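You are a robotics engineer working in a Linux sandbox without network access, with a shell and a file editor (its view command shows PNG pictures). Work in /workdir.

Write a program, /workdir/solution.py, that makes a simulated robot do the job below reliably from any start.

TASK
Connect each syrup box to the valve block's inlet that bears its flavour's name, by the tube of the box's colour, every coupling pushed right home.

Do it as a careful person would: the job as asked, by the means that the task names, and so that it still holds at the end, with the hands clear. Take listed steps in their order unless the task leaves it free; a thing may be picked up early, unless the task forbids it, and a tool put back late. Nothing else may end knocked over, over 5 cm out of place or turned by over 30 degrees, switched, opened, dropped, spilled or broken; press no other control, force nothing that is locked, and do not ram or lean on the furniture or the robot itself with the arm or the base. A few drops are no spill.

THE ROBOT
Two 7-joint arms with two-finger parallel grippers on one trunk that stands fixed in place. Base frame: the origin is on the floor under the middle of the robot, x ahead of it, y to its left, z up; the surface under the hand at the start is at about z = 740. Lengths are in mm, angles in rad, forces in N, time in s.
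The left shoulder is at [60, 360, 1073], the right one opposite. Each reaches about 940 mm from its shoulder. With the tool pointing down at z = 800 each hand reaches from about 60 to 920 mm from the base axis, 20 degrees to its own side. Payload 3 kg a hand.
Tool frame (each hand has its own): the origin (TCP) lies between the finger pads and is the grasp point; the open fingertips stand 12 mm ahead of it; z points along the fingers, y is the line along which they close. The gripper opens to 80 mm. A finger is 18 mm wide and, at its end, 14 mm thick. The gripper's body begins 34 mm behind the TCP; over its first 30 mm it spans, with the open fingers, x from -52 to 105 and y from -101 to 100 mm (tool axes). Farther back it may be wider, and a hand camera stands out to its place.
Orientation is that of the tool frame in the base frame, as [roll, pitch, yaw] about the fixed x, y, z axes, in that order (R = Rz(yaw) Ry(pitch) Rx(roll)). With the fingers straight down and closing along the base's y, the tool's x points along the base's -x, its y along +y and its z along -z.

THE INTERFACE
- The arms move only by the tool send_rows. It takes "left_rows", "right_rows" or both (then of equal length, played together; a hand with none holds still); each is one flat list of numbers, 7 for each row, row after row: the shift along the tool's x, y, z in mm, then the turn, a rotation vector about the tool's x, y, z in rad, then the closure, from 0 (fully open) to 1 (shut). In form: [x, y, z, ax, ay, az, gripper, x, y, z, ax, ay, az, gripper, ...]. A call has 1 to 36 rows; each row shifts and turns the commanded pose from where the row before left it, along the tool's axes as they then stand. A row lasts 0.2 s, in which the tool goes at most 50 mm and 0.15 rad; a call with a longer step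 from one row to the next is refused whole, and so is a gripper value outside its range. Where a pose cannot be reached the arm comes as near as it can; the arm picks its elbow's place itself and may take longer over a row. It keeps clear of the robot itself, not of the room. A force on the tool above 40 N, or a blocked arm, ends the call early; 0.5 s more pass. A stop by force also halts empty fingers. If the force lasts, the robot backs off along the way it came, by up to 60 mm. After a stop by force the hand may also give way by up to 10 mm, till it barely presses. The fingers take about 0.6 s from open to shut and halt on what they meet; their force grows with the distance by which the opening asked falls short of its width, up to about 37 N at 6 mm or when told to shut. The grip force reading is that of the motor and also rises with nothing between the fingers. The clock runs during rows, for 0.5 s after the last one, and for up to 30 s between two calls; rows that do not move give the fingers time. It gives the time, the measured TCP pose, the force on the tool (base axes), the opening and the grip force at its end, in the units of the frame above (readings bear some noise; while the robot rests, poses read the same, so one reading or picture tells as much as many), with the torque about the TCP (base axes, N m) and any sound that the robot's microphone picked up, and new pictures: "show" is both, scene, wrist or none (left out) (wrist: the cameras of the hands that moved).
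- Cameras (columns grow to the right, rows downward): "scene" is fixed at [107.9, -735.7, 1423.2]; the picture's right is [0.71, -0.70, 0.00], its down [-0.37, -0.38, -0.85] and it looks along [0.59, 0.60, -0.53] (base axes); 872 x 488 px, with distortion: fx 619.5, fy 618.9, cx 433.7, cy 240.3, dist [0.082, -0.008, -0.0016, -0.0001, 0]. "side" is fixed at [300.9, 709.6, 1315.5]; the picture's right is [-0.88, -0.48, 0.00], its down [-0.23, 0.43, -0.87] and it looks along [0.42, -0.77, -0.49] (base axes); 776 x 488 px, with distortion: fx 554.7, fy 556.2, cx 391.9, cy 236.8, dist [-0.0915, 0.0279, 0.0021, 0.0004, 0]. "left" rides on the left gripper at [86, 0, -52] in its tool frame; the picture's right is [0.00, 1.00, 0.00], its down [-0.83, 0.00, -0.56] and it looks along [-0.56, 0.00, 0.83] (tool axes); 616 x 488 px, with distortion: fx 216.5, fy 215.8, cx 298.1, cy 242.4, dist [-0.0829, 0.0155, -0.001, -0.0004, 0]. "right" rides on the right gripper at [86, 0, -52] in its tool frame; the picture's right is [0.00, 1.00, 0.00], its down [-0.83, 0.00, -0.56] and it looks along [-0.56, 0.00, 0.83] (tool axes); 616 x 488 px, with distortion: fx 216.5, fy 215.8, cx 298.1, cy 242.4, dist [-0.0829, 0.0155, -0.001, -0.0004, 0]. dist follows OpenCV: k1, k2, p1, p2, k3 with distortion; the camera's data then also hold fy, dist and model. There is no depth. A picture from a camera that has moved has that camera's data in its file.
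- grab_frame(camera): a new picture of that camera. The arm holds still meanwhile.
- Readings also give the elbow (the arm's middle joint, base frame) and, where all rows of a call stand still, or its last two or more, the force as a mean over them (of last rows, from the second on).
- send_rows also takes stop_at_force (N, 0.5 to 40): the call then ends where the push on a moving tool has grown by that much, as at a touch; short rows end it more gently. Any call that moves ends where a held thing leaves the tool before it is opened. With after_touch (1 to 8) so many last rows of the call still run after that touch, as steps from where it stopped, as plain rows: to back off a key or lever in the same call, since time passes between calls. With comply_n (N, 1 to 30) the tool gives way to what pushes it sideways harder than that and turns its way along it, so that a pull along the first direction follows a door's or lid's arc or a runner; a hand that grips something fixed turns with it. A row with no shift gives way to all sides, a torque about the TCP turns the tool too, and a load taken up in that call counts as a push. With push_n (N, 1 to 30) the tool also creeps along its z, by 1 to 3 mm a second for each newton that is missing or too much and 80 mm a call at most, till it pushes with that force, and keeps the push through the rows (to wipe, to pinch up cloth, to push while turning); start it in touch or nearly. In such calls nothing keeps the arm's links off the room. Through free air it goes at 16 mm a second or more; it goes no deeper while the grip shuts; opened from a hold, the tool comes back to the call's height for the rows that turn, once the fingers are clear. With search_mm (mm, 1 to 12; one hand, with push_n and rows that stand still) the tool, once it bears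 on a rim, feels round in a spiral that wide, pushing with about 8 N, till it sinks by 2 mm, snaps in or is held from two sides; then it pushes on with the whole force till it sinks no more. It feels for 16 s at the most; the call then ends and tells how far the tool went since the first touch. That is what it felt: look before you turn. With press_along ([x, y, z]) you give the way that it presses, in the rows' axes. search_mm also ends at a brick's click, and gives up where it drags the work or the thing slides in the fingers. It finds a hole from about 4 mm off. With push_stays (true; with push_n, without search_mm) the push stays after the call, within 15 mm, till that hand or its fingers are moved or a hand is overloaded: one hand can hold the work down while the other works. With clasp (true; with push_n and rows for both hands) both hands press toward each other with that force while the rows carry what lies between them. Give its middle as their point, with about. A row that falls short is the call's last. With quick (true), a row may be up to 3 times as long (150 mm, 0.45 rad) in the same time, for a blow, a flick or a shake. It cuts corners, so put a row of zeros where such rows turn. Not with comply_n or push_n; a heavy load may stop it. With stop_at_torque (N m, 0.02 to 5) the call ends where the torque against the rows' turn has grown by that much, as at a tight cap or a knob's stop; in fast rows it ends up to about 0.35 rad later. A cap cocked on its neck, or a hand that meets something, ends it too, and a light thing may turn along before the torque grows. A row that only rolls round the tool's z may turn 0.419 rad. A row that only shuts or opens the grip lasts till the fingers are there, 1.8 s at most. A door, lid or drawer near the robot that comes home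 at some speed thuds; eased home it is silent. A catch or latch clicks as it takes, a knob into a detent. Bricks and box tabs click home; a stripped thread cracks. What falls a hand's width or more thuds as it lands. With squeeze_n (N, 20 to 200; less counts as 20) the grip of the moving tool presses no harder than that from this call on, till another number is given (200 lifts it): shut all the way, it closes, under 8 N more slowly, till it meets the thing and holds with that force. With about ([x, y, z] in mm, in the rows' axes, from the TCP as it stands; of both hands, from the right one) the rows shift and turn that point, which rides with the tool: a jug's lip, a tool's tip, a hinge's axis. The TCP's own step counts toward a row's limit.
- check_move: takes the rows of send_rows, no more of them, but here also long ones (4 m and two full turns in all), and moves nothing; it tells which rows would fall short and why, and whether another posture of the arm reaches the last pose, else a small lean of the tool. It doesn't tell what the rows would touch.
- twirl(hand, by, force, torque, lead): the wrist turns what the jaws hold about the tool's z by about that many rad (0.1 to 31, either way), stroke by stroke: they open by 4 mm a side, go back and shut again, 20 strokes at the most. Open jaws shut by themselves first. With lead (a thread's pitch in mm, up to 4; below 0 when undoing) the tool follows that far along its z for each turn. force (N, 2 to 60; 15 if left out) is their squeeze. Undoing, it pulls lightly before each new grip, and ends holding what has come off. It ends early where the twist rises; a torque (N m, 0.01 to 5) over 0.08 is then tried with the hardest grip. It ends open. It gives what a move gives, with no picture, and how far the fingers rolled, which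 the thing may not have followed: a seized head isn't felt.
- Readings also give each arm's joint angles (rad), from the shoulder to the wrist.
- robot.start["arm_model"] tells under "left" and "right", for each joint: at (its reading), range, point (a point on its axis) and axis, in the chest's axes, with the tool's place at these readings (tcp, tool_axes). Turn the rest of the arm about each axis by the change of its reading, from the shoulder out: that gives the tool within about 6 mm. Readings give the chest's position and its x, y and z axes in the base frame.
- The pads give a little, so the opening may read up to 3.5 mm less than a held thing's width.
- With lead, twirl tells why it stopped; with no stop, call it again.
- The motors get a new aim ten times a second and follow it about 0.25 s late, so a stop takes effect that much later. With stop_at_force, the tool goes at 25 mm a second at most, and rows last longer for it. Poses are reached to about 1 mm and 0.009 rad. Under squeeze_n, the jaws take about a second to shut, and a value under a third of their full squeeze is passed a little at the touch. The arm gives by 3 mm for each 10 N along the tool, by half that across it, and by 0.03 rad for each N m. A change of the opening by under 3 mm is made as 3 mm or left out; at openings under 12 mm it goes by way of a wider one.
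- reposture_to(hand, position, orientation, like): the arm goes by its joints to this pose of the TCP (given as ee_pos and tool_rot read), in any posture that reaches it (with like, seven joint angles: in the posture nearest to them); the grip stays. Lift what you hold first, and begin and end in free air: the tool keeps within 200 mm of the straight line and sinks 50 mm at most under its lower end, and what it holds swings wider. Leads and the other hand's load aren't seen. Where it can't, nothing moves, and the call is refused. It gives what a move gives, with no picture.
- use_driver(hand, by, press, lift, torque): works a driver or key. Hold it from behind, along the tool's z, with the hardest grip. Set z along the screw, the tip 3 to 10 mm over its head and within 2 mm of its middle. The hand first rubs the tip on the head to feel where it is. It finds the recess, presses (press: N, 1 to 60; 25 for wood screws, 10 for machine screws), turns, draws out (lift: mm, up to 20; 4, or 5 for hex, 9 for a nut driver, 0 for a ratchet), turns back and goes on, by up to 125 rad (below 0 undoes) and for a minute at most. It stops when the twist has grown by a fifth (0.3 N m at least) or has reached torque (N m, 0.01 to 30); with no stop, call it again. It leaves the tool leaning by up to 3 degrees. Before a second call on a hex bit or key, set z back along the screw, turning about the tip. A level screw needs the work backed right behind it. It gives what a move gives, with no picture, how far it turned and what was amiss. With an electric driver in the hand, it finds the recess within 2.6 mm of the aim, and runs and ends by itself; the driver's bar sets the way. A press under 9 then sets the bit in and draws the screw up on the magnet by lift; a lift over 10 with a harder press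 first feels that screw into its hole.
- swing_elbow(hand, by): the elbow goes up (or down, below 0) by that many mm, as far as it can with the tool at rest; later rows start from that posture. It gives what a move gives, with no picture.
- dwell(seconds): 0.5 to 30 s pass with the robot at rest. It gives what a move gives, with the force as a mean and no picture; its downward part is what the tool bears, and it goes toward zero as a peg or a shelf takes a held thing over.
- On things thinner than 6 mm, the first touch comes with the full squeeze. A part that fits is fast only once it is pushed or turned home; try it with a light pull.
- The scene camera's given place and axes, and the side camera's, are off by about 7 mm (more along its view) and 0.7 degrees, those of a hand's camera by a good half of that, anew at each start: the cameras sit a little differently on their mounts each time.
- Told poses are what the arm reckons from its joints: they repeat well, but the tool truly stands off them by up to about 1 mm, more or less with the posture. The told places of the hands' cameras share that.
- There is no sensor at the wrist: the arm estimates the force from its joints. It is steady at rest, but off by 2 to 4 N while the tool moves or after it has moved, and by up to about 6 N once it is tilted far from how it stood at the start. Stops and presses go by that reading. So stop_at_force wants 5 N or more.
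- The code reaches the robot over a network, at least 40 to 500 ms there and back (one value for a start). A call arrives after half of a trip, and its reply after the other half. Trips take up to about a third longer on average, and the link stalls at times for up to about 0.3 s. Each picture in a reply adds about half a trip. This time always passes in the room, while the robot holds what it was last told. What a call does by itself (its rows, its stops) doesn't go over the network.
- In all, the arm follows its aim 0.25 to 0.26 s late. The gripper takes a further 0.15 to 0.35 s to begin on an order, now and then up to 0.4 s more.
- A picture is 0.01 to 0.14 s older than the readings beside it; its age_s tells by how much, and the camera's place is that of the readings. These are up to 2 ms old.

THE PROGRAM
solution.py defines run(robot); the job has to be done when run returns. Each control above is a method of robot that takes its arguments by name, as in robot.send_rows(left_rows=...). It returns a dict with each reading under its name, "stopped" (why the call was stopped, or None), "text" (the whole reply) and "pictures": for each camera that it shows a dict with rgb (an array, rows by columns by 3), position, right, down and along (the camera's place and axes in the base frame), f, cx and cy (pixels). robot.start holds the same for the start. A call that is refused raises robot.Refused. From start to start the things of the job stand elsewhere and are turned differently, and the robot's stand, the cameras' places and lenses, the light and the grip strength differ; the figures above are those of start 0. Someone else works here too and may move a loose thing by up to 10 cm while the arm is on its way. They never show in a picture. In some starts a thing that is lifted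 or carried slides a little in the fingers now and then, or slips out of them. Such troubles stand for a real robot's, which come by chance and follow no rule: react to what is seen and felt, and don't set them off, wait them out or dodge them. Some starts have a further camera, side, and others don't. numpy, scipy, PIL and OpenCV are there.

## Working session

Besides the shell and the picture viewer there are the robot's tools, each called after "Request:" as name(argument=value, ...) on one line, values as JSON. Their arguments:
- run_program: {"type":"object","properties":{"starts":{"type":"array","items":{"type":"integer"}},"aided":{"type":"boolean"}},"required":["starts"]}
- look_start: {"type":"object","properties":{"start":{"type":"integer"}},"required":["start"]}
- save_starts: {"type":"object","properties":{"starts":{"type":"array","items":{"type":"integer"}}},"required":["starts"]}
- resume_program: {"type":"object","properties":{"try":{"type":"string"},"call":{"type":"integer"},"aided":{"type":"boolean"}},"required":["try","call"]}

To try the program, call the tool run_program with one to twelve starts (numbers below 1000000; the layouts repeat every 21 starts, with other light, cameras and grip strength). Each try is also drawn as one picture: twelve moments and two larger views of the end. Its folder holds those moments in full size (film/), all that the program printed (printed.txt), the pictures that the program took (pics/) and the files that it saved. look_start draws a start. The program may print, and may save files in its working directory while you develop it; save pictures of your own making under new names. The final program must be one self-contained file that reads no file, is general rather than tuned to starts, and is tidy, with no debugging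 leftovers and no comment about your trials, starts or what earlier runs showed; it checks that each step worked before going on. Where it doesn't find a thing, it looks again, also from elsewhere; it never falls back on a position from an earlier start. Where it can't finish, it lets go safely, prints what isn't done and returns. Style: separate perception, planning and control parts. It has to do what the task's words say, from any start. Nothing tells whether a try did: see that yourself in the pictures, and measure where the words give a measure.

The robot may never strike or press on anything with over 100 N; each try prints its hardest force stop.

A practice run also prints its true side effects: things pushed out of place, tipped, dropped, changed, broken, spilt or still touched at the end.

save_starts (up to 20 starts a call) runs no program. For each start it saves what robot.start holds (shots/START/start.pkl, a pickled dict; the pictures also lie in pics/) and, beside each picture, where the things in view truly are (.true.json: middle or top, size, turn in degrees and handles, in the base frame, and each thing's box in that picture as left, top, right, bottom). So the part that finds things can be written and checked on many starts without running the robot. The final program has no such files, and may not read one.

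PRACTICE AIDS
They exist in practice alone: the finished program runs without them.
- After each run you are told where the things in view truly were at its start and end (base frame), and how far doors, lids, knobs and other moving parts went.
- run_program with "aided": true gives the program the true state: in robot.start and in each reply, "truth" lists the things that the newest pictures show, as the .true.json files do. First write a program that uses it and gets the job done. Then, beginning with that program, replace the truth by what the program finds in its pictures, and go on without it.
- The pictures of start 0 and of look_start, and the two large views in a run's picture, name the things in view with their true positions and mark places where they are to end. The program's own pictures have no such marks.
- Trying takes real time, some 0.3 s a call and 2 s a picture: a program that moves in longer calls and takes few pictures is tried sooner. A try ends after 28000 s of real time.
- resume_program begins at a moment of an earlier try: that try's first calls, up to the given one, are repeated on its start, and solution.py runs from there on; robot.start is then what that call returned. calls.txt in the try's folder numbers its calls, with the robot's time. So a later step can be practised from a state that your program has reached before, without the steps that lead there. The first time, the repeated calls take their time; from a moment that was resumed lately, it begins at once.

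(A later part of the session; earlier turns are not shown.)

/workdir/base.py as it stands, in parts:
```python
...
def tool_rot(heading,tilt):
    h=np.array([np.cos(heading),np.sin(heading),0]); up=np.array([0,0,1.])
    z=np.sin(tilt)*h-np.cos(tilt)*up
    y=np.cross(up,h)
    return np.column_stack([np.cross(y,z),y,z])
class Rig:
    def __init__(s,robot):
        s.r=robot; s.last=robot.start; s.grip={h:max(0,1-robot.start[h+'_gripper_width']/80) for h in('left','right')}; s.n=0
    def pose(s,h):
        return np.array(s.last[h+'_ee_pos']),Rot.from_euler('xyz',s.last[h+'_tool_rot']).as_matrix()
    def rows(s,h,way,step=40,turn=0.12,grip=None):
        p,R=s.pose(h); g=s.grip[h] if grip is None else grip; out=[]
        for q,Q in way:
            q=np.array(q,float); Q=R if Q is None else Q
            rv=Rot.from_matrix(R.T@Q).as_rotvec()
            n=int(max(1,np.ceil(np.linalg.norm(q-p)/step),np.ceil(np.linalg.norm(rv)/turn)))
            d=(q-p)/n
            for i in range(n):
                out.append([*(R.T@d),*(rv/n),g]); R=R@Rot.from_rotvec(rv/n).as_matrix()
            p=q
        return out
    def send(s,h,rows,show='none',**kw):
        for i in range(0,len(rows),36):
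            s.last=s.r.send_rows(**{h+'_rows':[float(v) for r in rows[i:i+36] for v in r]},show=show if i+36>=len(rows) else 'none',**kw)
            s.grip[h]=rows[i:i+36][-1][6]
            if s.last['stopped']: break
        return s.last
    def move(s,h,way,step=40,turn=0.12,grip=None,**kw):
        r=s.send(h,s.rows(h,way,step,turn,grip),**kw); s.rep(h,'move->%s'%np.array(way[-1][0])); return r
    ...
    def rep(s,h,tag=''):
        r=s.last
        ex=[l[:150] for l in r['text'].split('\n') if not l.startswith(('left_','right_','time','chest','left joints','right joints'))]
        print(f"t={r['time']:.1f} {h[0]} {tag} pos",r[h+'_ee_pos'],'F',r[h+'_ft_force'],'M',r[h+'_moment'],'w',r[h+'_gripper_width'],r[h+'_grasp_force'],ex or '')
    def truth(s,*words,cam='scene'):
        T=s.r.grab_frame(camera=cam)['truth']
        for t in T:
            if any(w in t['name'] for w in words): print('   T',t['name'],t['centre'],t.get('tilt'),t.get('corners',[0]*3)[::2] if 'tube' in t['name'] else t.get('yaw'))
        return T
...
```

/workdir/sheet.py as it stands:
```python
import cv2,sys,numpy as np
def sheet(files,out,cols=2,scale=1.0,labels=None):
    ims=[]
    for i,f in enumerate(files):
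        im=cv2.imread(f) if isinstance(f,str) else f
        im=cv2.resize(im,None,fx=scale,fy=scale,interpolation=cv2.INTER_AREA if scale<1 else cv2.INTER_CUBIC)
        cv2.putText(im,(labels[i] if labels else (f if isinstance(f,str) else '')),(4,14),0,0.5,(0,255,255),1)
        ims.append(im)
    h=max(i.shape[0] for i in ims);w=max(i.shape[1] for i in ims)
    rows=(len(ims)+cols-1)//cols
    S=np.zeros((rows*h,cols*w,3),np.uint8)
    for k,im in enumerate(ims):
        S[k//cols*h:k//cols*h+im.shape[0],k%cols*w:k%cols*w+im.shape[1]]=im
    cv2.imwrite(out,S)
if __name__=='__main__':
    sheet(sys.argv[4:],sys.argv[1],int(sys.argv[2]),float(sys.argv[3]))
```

```bash
cd /workdir; D=$(ls -d runs/*/ | tail -1); cat ${D}printed.txt | cut -c1-260; cd $D/pics; python3 /workdir/sheet.py /workdir/view/a.jpg 3 0.8 $(ls *_left.png *_side.png | grep -v ^000) $(ls *scene.png | tail -1)
```

```text
t=1.3 r move->[ 560 -400 1100] pos [559.9, -400.2, 1099.1] F [-0.2, 0.3, -0.3] M [0.03, 0.23, -0.03] w 79.9 0.1 
t=5.6 l move->[610  39 790] pos [610.0, 38.8, 790.3] F [-0.9, 0.4, 0.4] M [0.01, -0.17, -0.16] w 30.2 0.1 
t=7.9 l move->[610.   39.  756.7] pos [609.6, 39.4, 756.5] F [-0.6, -0.4, -0.2] M [0.13, -0.14, 0.05] w 30.2 0.0 
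t=9.9 l grip pos [609.7, 39.4, 756.7] F [-0.2, 0.1, -0.1] M [0.06, -0.14, 0.03] w 14.8 36.9 
   T yellow tube [653.0, -217.0, 744.0] None [[609.0, 27.0, 748.0], [707.0, -460.0, 749.0]]
   T yellow coupling [609.0, 52.0, 748.0] 90 25.0
   T yellow coupling [711.0, -484.0, 749.0] 90 -175.0
t=12.6 l move->[610  39 830] pos [609.8, 39.7, 830.1] F [1.3, 0.3, -3.2] M [0.19, 0.09, 0.01] w 14.8 36.6 
   T yellow tube [649.0, -209.0, 765.0] None [[609.0, 27.0, 821.0], [704.0, -449.0, 749.0]]
   T yellow coupling [609.0, 52.0, 821.0] 90 16.0
   T yellow coupling [710.0, -473.0, 749.0] 90 -166.0
t=17.8 l move->[740 190 799] pos [741.0, 189.7, 798.5] F [-0.5, -0.9, -0.3] M [0.07, -0.09, 0.1] w 14.8 36.3 
   T yellow tube [641.0, -9.0, 755.0] None [[675.0, 172.0, 780.0], [650.0, -250.0, 748.0]]
   T yellow coupling [753.0, 189.0, 790.0] 90 -79.0
   T yellow coupling [657.0, -274.0, 749.0] 91 -168.0
t=21.1 l move->[750 190 799] pos [749.5, 190.1, 798.9] F [-0.5, -0.3, -0.8] M [0.05, -0.08, 0.03] w 14.8 37.2 
t=22.7 l move->[754 190 799] pos [754.0, 190.6, 799.0] F [-1.1, -0.2, -0.7] M [-0.03, -0.15, -0.05] w 14.8 36.5 
t=24.0 l move->[756 190 799] pos [756.2, 189.6, 799.4] F [-1.1, 0.7, -0.7] M [-0.09, -0.15, -0.06] w 14.8 37.1 
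t=25.0 l move->[758 190 799] pos [757.8, 190.1, 799.2] F [-0.1, 0.1, -0.8] M [-0.03, -0.04, -0.06] w 14.8 36.6 
t=26.3 l move->[760 190 799] pos [759.6, 190.5, 800.1] F [-2.4, 0.6, -0.2] M [-0.07, -0.1, -0.07] w 14.8 37.0 
t=27.7 l move->[762 190 799] pos [761.2, 190.2, 799.8] F [-6.5, 1.7, 2.3] M [-0.01, -0.15, -0.03] w 14.8 37.5 
t=28.9 l move->[764 190 799] pos [765.0, 190.4, 799.7] F [-4.7, 2.3, 1.8] M [-0.05, -0.31, -0.06] w 14.8 37.3 
t=29.9 l move->[766 190 799] pos [765.4, 190.5, 799.5] F [-7.5, 3.5, 4.2] M [0.03, -0.27, 0.02] w 14.8 37.0 
t=31.2 l move->[768 190 799] pos [766.2, 190.5, 799.7] F [-12.4, 4.5, 6.0] M [0.05, -0.37, 0.1] w 14.8 37.0 
t=32.4 l move->[770 190 799] pos [766.8, 190.5, 799.1] F [-24.5, 7.2, 9.2] M [0.05, -0.26, 0.11] w 14.8 37.0 
t=33.8 l move->[772 190 799] pos [769.9, 189.4, 797.8] F [-30.7, 7.3, 10.8] M [-0.11, -0.06, 0.14] w 14.8 36.7 
t=35.3 l move->[774 190 799] pos [778.8, 187.8, 797.3] F [-13.5, 1.8, 4.3] M [-0.06, -0.09, 0.09] w 14.8 37.1 
t=36.5 l move->[776 190 799] pos [778.8, 187.9, 797.4] F [-2.6, -3.1, -1.2] M [-0.09, -0.05, -0.03] w 14.8 37.0 
   T yellow tube [661.0, -6.0, 754.0] None [[717.0, 175.0, 778.0], [649.0, -247.0, 749.0]]
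   T yellow coupling [790.0, 187.0, 791.0] 94 7.0
   T yellow coupling [654.0, -271.0, 749.0] 90 -169.0
   T tonic syrup box [891.0, 188.0, 840.0] 0 -90.0
```

View /workdir/view/a.jpg

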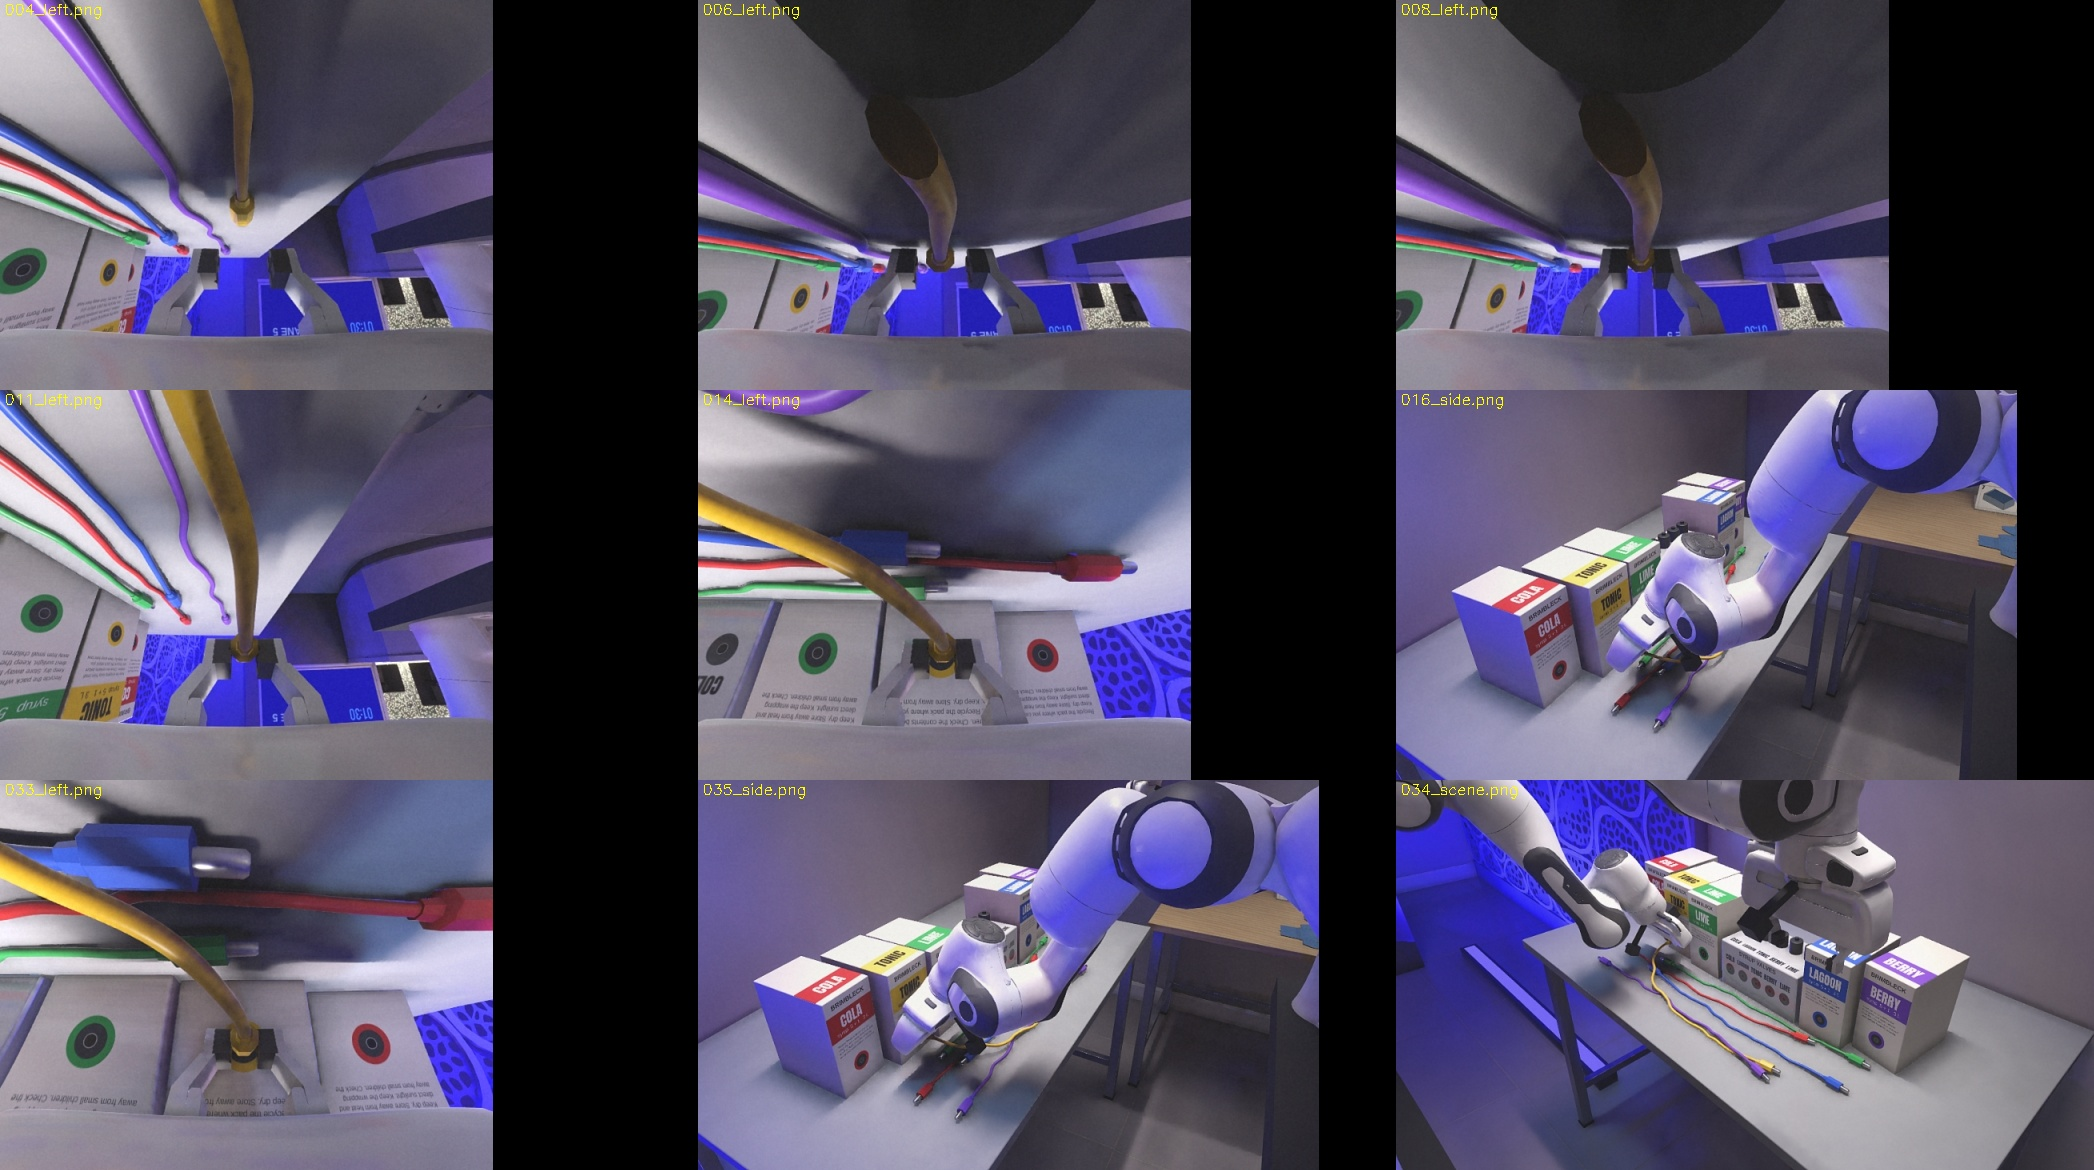

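```bash
cd /workdir; cat runs/005_start0/calls.txt | tr '\n' ';'; python3 - <<'E'
s=open('base.py').read()
s=s.replace("s.n=0\n","s.n=0\n        s.cmd={h:s.pose(h) for h in ('left','right')}\n",1)
s=s.replace("s.grip={h:max(0,1-robot.start[h+'_gripper_width']/80) for h in('left','right')}","s.grip={h:1.0 if robot.start[h+'_grasp_force']>10 else max(0,1-robot.start[h+'_gripper_width']/80) for h in('left','right')}")
s=s.replace("p,R=s.pose(h); g=","p,R=s.cmd[h]; g=")
s=s.replace("""            if s.last['stopped']: break
""","""            p,R=s.cmd[h]
            for r in rows[i:i+36]: p=p+R@np.array(r[:3]); R=R@Rot.from_rotvec(r[3:6]).as_matrix()
            s.cmd[h]=(p,R)
            if s.last['stopped'] or 'push_n' in kw or 'comply_n' in kw: s.cmd[h]=(s.pose(h)[0],R)
            if s.last['stopped']: break
""")
s=s.replace("l[:150]","l[:400]")
open('base.py','w').write(s)
E
cat > solution.py <<'E'
import sys,os
sys.path.insert(0,'/workdir')
from base import *
def run(robot):
    g=Rig(robot); d=np.radians; L='left'
    g.rep(L,'start')
    R=tool_rot(0,d(30))
    g.move(L,[([752,190.5,800],R)],step=5)
    ax=list(R.T@[1,0,0])
    for f in (8,12,16,20,24):
        g.send(L,[[0]*6+[1]]*10,push_n=f,press_along=ax,search_mm=3); g.rep(L,'push%d'%f); g.truth('yellow c','tonic',cam='left')
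    g.move(L,[(g.cmd[L][0]-[4,0,0],R)],step=1,stop_at_force=8); g.truth('yellow c','tonic',cam='left')
E
```

```text
1 1.3 s send_rows;2 5.6 s send_rows;3 5.9 s grab_frame;4 7.9 s send_rows;5 8.2 s grab_frame;6 9.9 s send_rows;7 10.2 s grab_frame;8 10.6 s grab_frame;9 12.6 s send_rows;10 13.0 s grab_frame;11 13.4 s grab_frame;12 17.8 s send_rows;13 18.1 s grab_frame;14 18.6 s grab_frame;15 19.1 s grab_frame;16 21.1 s send_rows;17 22.7 s send_rows;18 24.0 s send_rows;19 25.0 s send_rows;20 26.3 s send_rows;21 27.7 s send_rows;22 28.9 s send_rows;23 29.9 s send_rows;24 31.2 s send_rows;25 32.4 s send_rows;26 33.8 s send_rows;27 35.3 s send_rows;28 36.5 s send_rows;29 36.8 s grab_frame;30 37.3 s grab_frame;31 37.8 s grab_frame;
```

Request:
resume_program(try="005_start0", call=11, aided=true)

```text
start 0: the program ran to its end; ended at 92 s after 14 calls; force stops 0; side effects: w tonic tube a is still touched; w lime is still touched; picture: runs/006_start0/film.png
truly, at the start (base frame, mm): red tube middle [730.0, 8.0, 744.0]; red coupling middle [718.0, 281.0, 748.0], turned 100.0 degrees; red coupling middle [769.0, -263.0, 748.0], turned 71.0 degrees; yellow tube middle [654.0, -217.0, 744.0]; yellow coupling middle [610.0, 52.0, 748.0], turned 9.0 degrees; yellow coupling middle [711.0, -484.0, 748.0], turned 50.0 degrees; green tube middle [773.0, -106.0, 744.0]; green coupling middle [749.0, 167.0, 748.0], turned 91.0 degrees; green coupling middle [794.0, -379.0, 748.0], turned 15.0 degrees; blue tube middle [698.0, -114.0, 744.0]; blue coupling middle [702.0, 160.0, 748.0], turned 43.0 degrees; blue coupling middle [711.0, -387.0, 748.0], turned 48.0 degrees; purple tube middle [649.0, 3.0, 744.0]; purple coupling middle [635.0, 276.0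, 748.0], turned 17.0 degrees; purple coupling middle [643.0, -271.0, 748.0], turned -95.0 degrees; tonic syrup box middle [880.0, 190.0, 840.0], turned -90.0 degrees
truly, at the end (base frame, mm): red tube middle [730.0, 8.0, 744.0]; red coupling middle [718.0, 281.0, 748.0], turned 100.0 degrees; red coupling middle [769.0, -263.0, 748.0], turned 71.0 degrees; yellow tube middle [682.0, 7.0, 757.0]; yellow coupling middle [821.0, 192.0, 792.0], turned -105.0 degrees; yellow coupling middle [662.0, -257.0, 749.0], turned -176.0 degrees; green tube middle [773.0, -106.0, 744.0]; green coupling middle [749.0, 167.0, 748.0], turned 91.0 degrees; green coupling middle [794.0, -379.0, 748.0], turned 15.0 degrees; blue tube middle [698.0, -114.0, 744.0]; blue coupling middle [702.0, 160.0, 748.0], turned 43.0 degrees; blue coupling middle [711.0, -387.0, 748.0], turned 48.0 degrees; purple tube middle [655.0, 8.0, 745.0]; purple coupling middle [634.0, 280.0, 749.0], turned 173.0 degrees; purple coupling middle [640.0, -265.0, 749.0], turned -73.0 degrees; tonic syrup box middle [917.0, 189.0, 840.0], turned -91.0 degrees
-1.5] M [-0.11, -0.18, -0.08] w 14.8 36.8 ['the left tool went since the first touch: [5.8, 0.1, 0.2]', 'stopped in row 10 (left hand): it sank and bears again, or is held from two sides; the commanded pose is now the measured one']
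   T yellow coupling [778.0, 190.0, 792.0] 90 -67.0
   T yellow coupling [662.0, -277.0, 749.0] 91 -174.0
   T tonic syrup box [880.0, 190.0, 840.0] 0 -90.0
t=36.2 l push12 pos [767.2, 192.0, 802.1] F [-1.5, 1.0, -0.9] M [0.01, -0.36, -0.09] w 14.8 36.4 ['the left tool went since the first touch: [0.7, 1.7, 1.7]', 'stopped in row 10 (left hand): it sank and bears again, or is held from two sides; the commanded pose is now the measured one']
   T yellow coupling [779.0, 191.0, 793.0] 87 -177.0
   T yellow coupling [662.0, -272.0, 749.0] 90 -173.0
   T tonic syrup box [880.0, 190.0, 840.0] 0 -90.0
t=53.9 l push16 pos [767.9, 191.3, 800.7] F [-7.6, 0.3, -4.5] M [-0.06, 0.05, -0.04] w 14.8 36.3 ['the left tool went since the first touch: [0.8, -0.5, -1.3]']
   T yellow coupling [779.0, 191.0, 792.0] 89 -124.0
   T yellow coupling [661.0, -271.0, 749.0] 90 -173.0
   T tonic syrup box [880.0, 191.0, 840.0] 0 -90.0
t=72.0 l push20 pos [769.5, 192.5, 801.6] F [0.8, 0.2, -0.9] M [-0.05, -0.28, -0.01] w 14.8 37.3 ['the left tool went since the first touch: [1.4, 1.1, 0.7]', 'stopped in row 10 (left hand): it sank and bears again, or is held from two sides; the commanded pose is now the measured one']
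   T yellow coupling [781.0, 191.0, 793.0] 88 -138.0
   T yellow coupling [662.0, -271.0, 749.0] 90 -173.0
   T tonic syrup box [880.0, 191.0, 840.0] 0 -90.0
t=89.6 l push24 pos [809.8, 193.8, 800.5] F [1.0, -1.4, -1.4] M [0.19, -0.34, 0.29] w 14.8 37.1 ['the left tool went since the first touch: [40.4, 1.3, -1.1]', 'heard: snap', 'stopped in row 10 (left hand): it sank and bears again, or is held from two sides; the commanded pose is now the measured one']
   T yellow coupling [821.0, 192.0, 792.0] 90 -92.0
   T yellow coupling [662.0, -257.0, 749.0] 91 -176.0
   T tonic syrup box [918.0, 189.0, 840.0] 0 -91.0
t=91.6 l move->[805.8 193.8 800.5] pos [809.5, 193.8, 800.6] F [-2.1, -2.4, 0.4] M [0.17, -0.43, 0.15] w 14.8 36.9 ["stopped in row 3 (left hand): the force on the tool changed by as much as was asked; the commanded pose now lies on the row's line, as far along as the tool got"]
   T yellow coupling [821.0, 192.0, 792.0] 90 -103.0
   T yellow coupling [662.0, -257.0, 749.0] 91 -176.0
   T tonic syrup box [917.0, 189.0, 840.0] 0 -91.0
```

```bash
cd /workdir; cat runs/006_start0/calls.txt | tr '\n' ';'; head -5 runs/006_start0/printed.txt | cut -c1-200
cat > solution.py <<'E'
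import sys,os
sys.path.insert(0,'/workdir')
from base import *
def run(robot):
    g=Rig(robot); d=np.radians; L='left'
    g.rep(L,'start')
    R=tool_rot(0,d(30))
    p=g.cmd[L][0]
    for k in range(1,16):
        t=time.time()
        g.send(L,g.rows(L,[(p+[k,0,0],R)])+[[0]*6+[1]]*3); g.rep(L,'cmd %.1f'%(p[0]+k))
        if k>4: g.truth('tonic',cam='left')
        if 'snap' in g.last['text']: break
    g.truth('yellow c','tonic',cam='left')
E
```

```text
1 1.3 s send_rows;2 5.6 s send_rows;3 5.9 s grab_frame;4 7.9 s send_rows;5 8.2 s grab_frame;6 9.9 s send_rows;7 10.2 s grab_frame;8 10.6 s grab_frame;9 12.6 s send_rows;10 13.0 s grab_frame;11 13.4 s grab_frame;12 21.8 s send_rows;13 23.9 s send_rows;14 27.8 s send_rows;15 28.1 s grab_frame;16 36.2 s send_rows;17 36.5 s grab_frame;18 53.9 s send_rows;19 54.2 s grab_frame;20 72.0 s send_rows;21 72.4 s grab_frame;22 89.6 s send_rows;23 89.9 s grab_frame;24 91.6 s send_rows;25 91.9 s grab_frame;t=13.4 l start pos [609.8, 39.8, 829.9] F [1.4, 0.3, -3.2] M [0.18, 0.1, 0.0] w 14.8 37.0 ['taken']
t=23.9 l move->[752.  190.5 800. ] pos [752.8, 189.6, 800.2] F [0.1, 0.0, -0.9] M [0.07, -0.13, 0.07] w 14.8 36.6 
t=27.8 l push8 pos [766.0, 190.2, 800.2] F [-2.1, 0.9, -1.5] M [-0.11, -0.18, -0.08] w 14.8 36.8 ['the left tool went since the first touch: [5.8, 0.1, 0.2]', 'stopped in row 10 (left hand): it sank a
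   T yellow coupling [778.0, 190.0, 792.0] 90 -67.0
   T yellow coupling [662.0, -277.0, 749.0] 91 -174.0
```

Request:
resume_program(try="006_start0", call=13, aided=true)

```text
start 0: the program ran to its end; ended at 54 s after 27 calls; force stops 0; side effects: w tonic tube a is still touched; picture: runs/007_start0/film.png
truly, at the start (base frame, mm): red tube middle [730.0, 8.0, 744.0]; red coupling middle [718.0, 281.0, 748.0], turned 100.0 degrees; red coupling middle [769.0, -263.0, 748.0], turned 71.0 degrees; yellow tube middle [654.0, -217.0, 744.0]; yellow coupling middle [610.0, 52.0, 748.0], turned 9.0 degrees; yellow coupling middle [711.0, -484.0, 748.0], turned 50.0 degrees; green tube middle [773.0, -106.0, 744.0]; green coupling middle [749.0, 167.0, 748.0], turned 91.0 degrees; green coupling middle [794.0, -379.0, 748.0], turned 15.0 degrees; blue tube middle [698.0, -114.0, 744.0]; blue coupling middle [702.0, 160.0, 748.0], turned 43.0 degrees; blue coupling middle [711.0, -387.0, 748.0], turned 48.0 degrees; purple tube middle [649.0, 3.0, 744.0]; purple coupling middle [635.0, 276.0, 748.0], turned 17.0 degrees; purple coupling middle [643.0, -271.0, 748.0], turned -95.0 degrees; tonic syrup box middle [880.0, 190.0, 840.0], turned -90.0 degrees
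truly, at the end (base frame, mm): red tube middle [730.0, 8.0, 744.0]; red coupling middle [718.0, 281.0, 748.0], turned 100.0 degrees; red coupling middle [769.0, -263.0, 748.0], turned 71.0 degrees; yellow tube middle [662.0, -7.0, 756.0]; yellow coupling middle [778.0, 190.0, 792.0], turned -52.0 degrees; yellow coupling middle [662.0, -275.0, 749.0], turned -173.0 degrees; green tube middle [773.0, -106.0, 744.0]; green coupling middle [749.0, 167.0, 748.0], turned 91.0 degrees; green coupling middle [794.0, -379.0, 748.0], turned 15.0 degrees; blue tube middle [698.0, -114.0, 744.0]; blue coupling middle [702.0, 160.0, 748.0], turned 43.0 degrees; blue coupling middle [711.0, -387.0, 748.0], turned 48.0 degrees; purple tube middle [648.0, 3.0, 745.0]; purple coupling middle [635.0, 277.0, 748.0], turned 7.0 degrees; purple coupling middle [642.0, -270.0, 749.0], turned -95.0 degrees; tonic syrup box middle [880.0, 190.0, 840.0], turned -90.0 degrees
t=23.9 l start pos [752.6, 189.7, 800.1] F [0.1, 0.0, -0.9] M [0.07, -0.13, 0.07] w 14.8 37.0 
t=25.5 l cmd 753.6 pos [754.3, 190.2, 799.5] F [0.9, 0.2, -1.0] M [0.1, -0.06, -0.02] w 14.8 36.5 
t=27.2 l cmd 754.6 pos [754.3, 190.1, 799.5] F [0.9, 0.3, -1.0] M [0.07, -0.05, -0.03] w 14.8 36.9 
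t=28.8 l cmd 755.6 pos [755.7, 189.9, 799.4] F [0.8, -0.4, -1.1] M [0.14, -0.01, 0.04] w 14.8 36.8 
t=30.5 l cmd 756.6 pos [757.1, 190.2, 799.2] F [0.7, -0.6, -0.7] M [0.18, -0.03, 0.05] w 14.8 36.8 
t=32.1 l cmd 757.6 pos [757.1, 190.1, 799.2] F [0.7, -0.7, -0.6] M [0.19, -0.04, 0.05] w 14.8 37.2 
   T tonic syrup box [880.0, 190.0, 840.0] 0 -90.0
t=34.2 l cmd 758.6 pos [758.5, 190.3, 799.4] F [0.0, -0.2, -0.5] M [0.12, -0.06, 0.07] w 14.8 37.1 
   T tonic syrup box [880.0, 190.0, 840.0] 0 -90.0
t=36.3 l cmd 759.6 pos [759.1, 190.3, 800.1] F [-2.2, 0.6, 0.3] M [0.15, -0.16, 0.07] w 14.8 36.7 
   T tonic syrup box [880.0, 190.0, 840.0] 0 -90.0
t=38.4 l cmd 760.6 pos [760.0, 190.6, 800.2] F [-2.6, 0.0, -0.3] M [0.14, -0.1, 0.06] w 14.8 36.9 
   T tonic syrup box [880.0, 190.0, 840.0] 0 -90.0
t=40.5 l cmd 761.6 pos [760.7, 190.5, 800.1] F [-4.8, 1.2, 0.1] M [0.12, -0.14, 0.08] w 14.8 36.9 
   T tonic syrup box [880.0, 190.0, 840.0] 0 -90.0
t=42.6 l cmd 762.6 pos [761.1, 190.5, 800.1] F [-5.9, 1.5, 0.2] M [0.1, -0.15, 0.06] w 14.8 36.8 
   T tonic syrup box [880.0, 190.0, 840.0] 0 -90.0
t=44.8 l cmd 763.6 pos [761.2, 190.5, 800.1] F [-6.6, 1.6, 0.3] M [0.11, -0.15, 0.07] w 14.8 36.9 
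   T tonic syrup box [880.0, 190.0, 840.0] 0 -90.0
t=46.9 l cmd 764.6 pos [764.3, 190.6, 800.3] F [-2.9, 1.0, -1.2] M [0.14, -0.17, 0.05] w 14.8 37.8 
   T tonic syrup box [880.0, 190.0, 840.0] 0 -90.0
t=49.0 l cmd 765.6 pos [765.4, 190.6, 800.2] F [-4.2, 1.1, -0.9] M [0.16, -0.19, 0.1] w 14.8 36.8 
   T tonic syrup box [880.0, 190.0, 840.0] 0 -90.0
t=51.1 l cmd 766.6 pos [765.8, 190.6, 800.2] F [-6.7, 1.5, -0.4] M [0.17, -0.18, 0.13] w 14.8 37.2 
   T tonic syrup box [880.0, 190.0, 840.0] 0 -90.0
t=53.2 l cmd 767.6 pos [765.9, 190.6, 800.2] F [-7.6, 1.6, -0.3] M [0.19, -0.16, 0.12] w 14.8 37.3 
   T tonic syrup box [880.0, 190.0, 840.0] 0 -90.0
   T yellow coupling [778.0, 190.0, 792.0] 90 -52.0
   T yellow coupling [662.0, -275.0, 749.0] 91 -173.0
   T tonic syrup box [880.0, 190.0, 840.0] 0 -90.0
```

```bash
cd /workdir; D=$(ls -d runs/*/ | tail -1); cat ${D}printed.txt | cut -c1-200
```

```text
t=23.9 l start pos [752.6, 189.7, 800.1] F [0.1, 0.0, -0.9] M [0.07, -0.13, 0.07] w 14.8 37.0 
t=25.5 l cmd 753.6 pos [754.3, 190.2, 799.5] F [0.9, 0.2, -1.0] M [0.1, -0.06, -0.02] w 14.8 36.5 
t=27.2 l cmd 754.6 pos [754.3, 190.1, 799.5] F [0.9, 0.3, -1.0] M [0.07, -0.05, -0.03] w 14.8 36.9 
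t=28.8 l cmd 755.6 pos [755.7, 189.9, 799.4] F [0.8, -0.4, -1.1] M [0.14, -0.01, 0.04] w 14.8 36.8 
t=30.5 l cmd 756.6 pos [757.1, 190.2, 799.2] F [0.7, -0.6, -0.7] M [0.18, -0.03, 0.05] w 14.8 36.8 
t=32.1 l cmd 757.6 pos [757.1, 190.1, 799.2] F [0.7, -0.7, -0.6] M [0.19, -0.04, 0.05] w 14.8 37.2 
   T tonic syrup box [880.0, 190.0, 840.0] 0 -90.0
t=34.2 l cmd 758.6 pos [758.5, 190.3, 799.4] F [0.0, -0.2, -0.5] M [0.12, -0.06, 0.07] w 14.8 37.1 
   T tonic syrup box [880.0, 190.0, 840.0] 0 -90.0
t=36.3 l cmd 759.6 pos [759.1, 190.3, 800.1] F [-2.2, 0.6, 0.3] M [0.15, -0.16, 0.07] w 14.8 36.7 
   T tonic syrup box [880.0, 190.0, 840.0] 0 -90.0
t=38.4 l cmd 760.6 pos [760.0, 190.6, 800.2] F [-2.6, 0.0, -0.3] M [0.14, -0.1, 0.06] w 14.8 36.9 
   T tonic syrup box [880.0, 190.0, 840.0] 0 -90.0
t=40.5 l cmd 761.6 pos [760.7, 190.5, 800.1] F [-4.8, 1.2, 0.1] M [0.12, -0.14, 0.08] w 14.8 36.9 
   T tonic syrup box [880.0, 190.0, 840.0] 0 -90.0
t=42.6 l cmd 762.6 pos [761.1, 190.5, 800.1] F [-5.9, 1.5, 0.2] M [0.1, -0.15, 0.06] w 14.8 36.8 
   T tonic syrup box [880.0, 190.0, 840.0] 0 -90.0
t=44.8 l cmd 763.6 pos [761.2, 190.5, 800.1] F [-6.6, 1.6, 0.3] M [0.11, -0.15, 0.07] w 14.8 36.9 
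   T tonic syrup box [880.0, 190.0, 840.0] 0 -90.0
t=46.9 l cmd 764.6 pos [764.3, 190.6, 800.3] F [-2.9, 1.0, -1.2] M [0.14, -0.17, 0.05] w 14.8 37.8 
   T tonic syrup box [880.0, 190.0, 840.0] 0 -90.0
t=49.0 l cmd 765.6 pos [765.4, 190.6, 800.2] F [-4.2, 1.1, -0.9] M [0.16, -0.19, 0.1] w 14.8 36.8 
   T tonic syrup box [880.0, 190.0, 840.0] 0 -90.0
t=51.1 l cmd 766.6 pos [765.8, 190.6, 800.2] F [-6.7, 1.5, -0.4] M [0.17, -0.18, 0.13] w 14.8 37.2 
   T tonic syrup box [880.0, 190.0, 840.0] 0 -90.0
t=53.2 l cmd 767.6 pos [765.9, 190.6, 800.2] F [-7.6, 1.6, -0.3] M [0.19, -0.16, 0.12] w 14.8 37.3 
   T tonic syrup box [880.0, 190.0, 840.0] 0 -90.0
   T yellow coupling [778.0, 190.0, 792.0] 90 -52.0
   T yellow coupling [662.0, -275.0, 749.0] 91 -173.0
   T tonic syrup box [880.0, 190.0, 840.0] 0 -90.0
```

```bash
cd /workdir; tail -3 runs/007_start0/calls.txt; cat > solution.py <<'E'
import sys,os
sys.path.insert(0,'/workdir')
from base import *
def run(robot):
    g=Rig(robot); d=np.radians; L='left'
    g.rep(L,'start')
    R=tool_rot(0,d(30))
    p=np.array([767.6,189.7,800.1]); g.cmd[L]=(p,R)
    for k in range(1,20):
        t=time.time()
        g.send(L,g.rows(L,[(p+[k,0,0],R)])+[[0]*6+[1]]*3); g.rep(L,'cmd %.1f'%(p[0]+k))
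        if k>4: g.truth('tonic',cam='left')
        if 'snap' in g.last['text']: break
    g.truth('yellow c','tonic',cam='left')
E
```

```text
38 53.2 s send_rows
39 53.5 s grab_frame
40 54.0 s grab_frame
```

Request:
resume_program(try="007_start0", call=40, aided=true)

```text
start 0: the program ran to its end; ended at 65 s after 9 calls; force stops 0; side effects: w tonic tube a is still touched; picture: runs/008_start0/film.png
truly, at the start (base frame, mm): red tube middle [730.0, 8.0, 744.0]; red coupling middle [718.0, 281.0, 748.0], turned 100.0 degrees; red coupling middle [769.0, -263.0, 748.0], turned 71.0 degrees; yellow tube middle [654.0, -217.0, 744.0]; yellow coupling middle [610.0, 52.0, 748.0], turned 9.0 degrees; yellow coupling middle [711.0, -484.0, 748.0], turned 50.0 degrees; green tube middle [773.0, -106.0, 744.0]; green coupling middle [749.0, 167.0, 748.0], turned 91.0 degrees; green coupling middle [794.0, -379.0, 748.0], turned 15.0 degrees; blue tube middle [698.0, -114.0, 744.0]; blue coupling middle [702.0, 160.0, 748.0], turned 43.0 degrees; blue coupling middle [711.0, -387.0, 748.0], turned 48.0 degrees; purple tube middle [649.0, 3.0, 744.0]; purple coupling middle [635.0, 276.0, 748.0], turned 17.0 degrees; purple coupling middle [643.0, -271.0, 748.0], turned -95.0 degrees; tonic syrup box middle [880.0, 190.0, 840.0], turned -90.0 degrees
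truly, at the end (base frame, mm): red tube middle [730.0, 8.0, 744.0]; red coupling middle [718.0, 281.0, 748.0], turned 100.0 degrees; red coupling middle [769.0, -263.0, 748.0], turned 71.0 degrees; yellow tube middle [664.0, -5.0, 756.0]; yellow coupling middle [784.0, 190.0, 792.0], turned -47.0 degrees; yellow coupling middle [662.0, -272.0, 749.0], turned -173.0 degrees; green tube middle [773.0, -106.0, 744.0]; green coupling middle [749.0, 167.0, 748.0], turned 91.0 degrees; green coupling middle [794.0, -379.0, 748.0], turned 15.0 degrees; blue tube middle [698.0, -114.0, 744.0]; blue coupling middle [702.0, 160.0, 748.0], turned 43.0 degrees; blue coupling middle [711.0, -387.0, 748.0], turned 48.0 degrees; purple tube middle [648.0, 3.0, 745.0]; purple coupling middle [635.0, 277.0, 748.0], turned 11.0 degrees; purple coupling middle [640.0, -271.0, 748.0], turned -96.0 degrees; tonic syrup box middle [880.0, 190.0, 840.0], turned -90.0 degrees
t=54.0 l start pos [765.9, 190.8, 800.1] F [-7.5, 1.6, -0.2] M [0.19, -0.15, 0.12] w 14.8 36.3 ['taken']
t=55.7 l cmd 768.6 pos [766.6, 190.5, 800.2] F [-10.5, 1.9, -0.1] M [0.2, -0.12, 0.15] w 14.8 36.9 
t=57.4 l cmd 769.6 pos [766.8, 190.5, 800.2] F [-11.7, 2.0, 0.1] M [0.2, -0.13, 0.14] w 14.8 36.9 
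t=59.0 l cmd 770.6 pos [767.1, 190.6, 800.3] F [-13.4, 1.4, 0.4] M [0.18, -0.1, 0.16] w 14.8 36.7 
t=60.6 l cmd 771.6 pos [767.5, 190.5, 800.3] F [-15.9, 2.2, 0.9] M [0.22, -0.11, 0.22] w 14.8 36.7 
t=62.3 l cmd 772.6 pos [768.0, 190.5, 800.3] F [-18.1, 1.9, 1.5] M [0.22, -0.14, 0.22] w 14.8 37.0 
   T tonic syrup box [880.0, 190.0, 840.0] 0 -90.0
t=64.4 l cmd 773.6 pos [771.7, 190.7, 800.2] F [-9.9, 2.0, 0.7] M [0.19, -0.11, 0.2] w 14.8 37.5 ['heard: snap']
   T tonic syrup box [880.0, 190.0, 840.0] 0 -90.0
   T yellow coupling [784.0, 190.0, 792.0] 90 -47.0
   T yellow coupling [662.0, -272.0, 749.0] 90 -173.0
   T tonic syrup box [880.0, 190.0, 840.0] 0 -90.0
```

```bash
cd /workdir; cat > solution.py <<'E'
import sys,os
sys.path.insert(0,'/workdir')
from base import *
def run(robot):
    g=Rig(robot); d=np.radians
    g.rep=lambda *a:None
    data=[]
    for h,s in (('left',1),('right',-1)):
        g.move(h,[([520,s*450,1100],tool_rot(0,0))],grip=1.0)
    for h,s in (('left',1),('right',-1)):
        for th,ps,p in [(-10,0,(700,s*250-30,970)),(30,0,(690,s*300-30,955)),(30,-35,(690,s*220-30,890)),(35,0,(700,s*60-50,870)),(15,40,(670,s*110-50,890)),(0,80,(630,s*250,860)),(-10,0,(700,s*60-50,970))]:
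            r=g.move(h,[(p,tool_rot(d(ps*s),d(th)))],show='wrist')
            data.append(dict(hand=h,pic=r['pictures'][h],pos=r[h+'_ee_pos'],rot=r[h+'_tool_rot'],truth=r.get('truth'),stopped=r['stopped']))
            if r['stopped']: print(r['text'])
        g.move(h,[([520,s*450,1100],tool_rot(0,0))])
    pickle.dump(data,open('survey.pkl','wb'))
E
```

```text
(no output)
```

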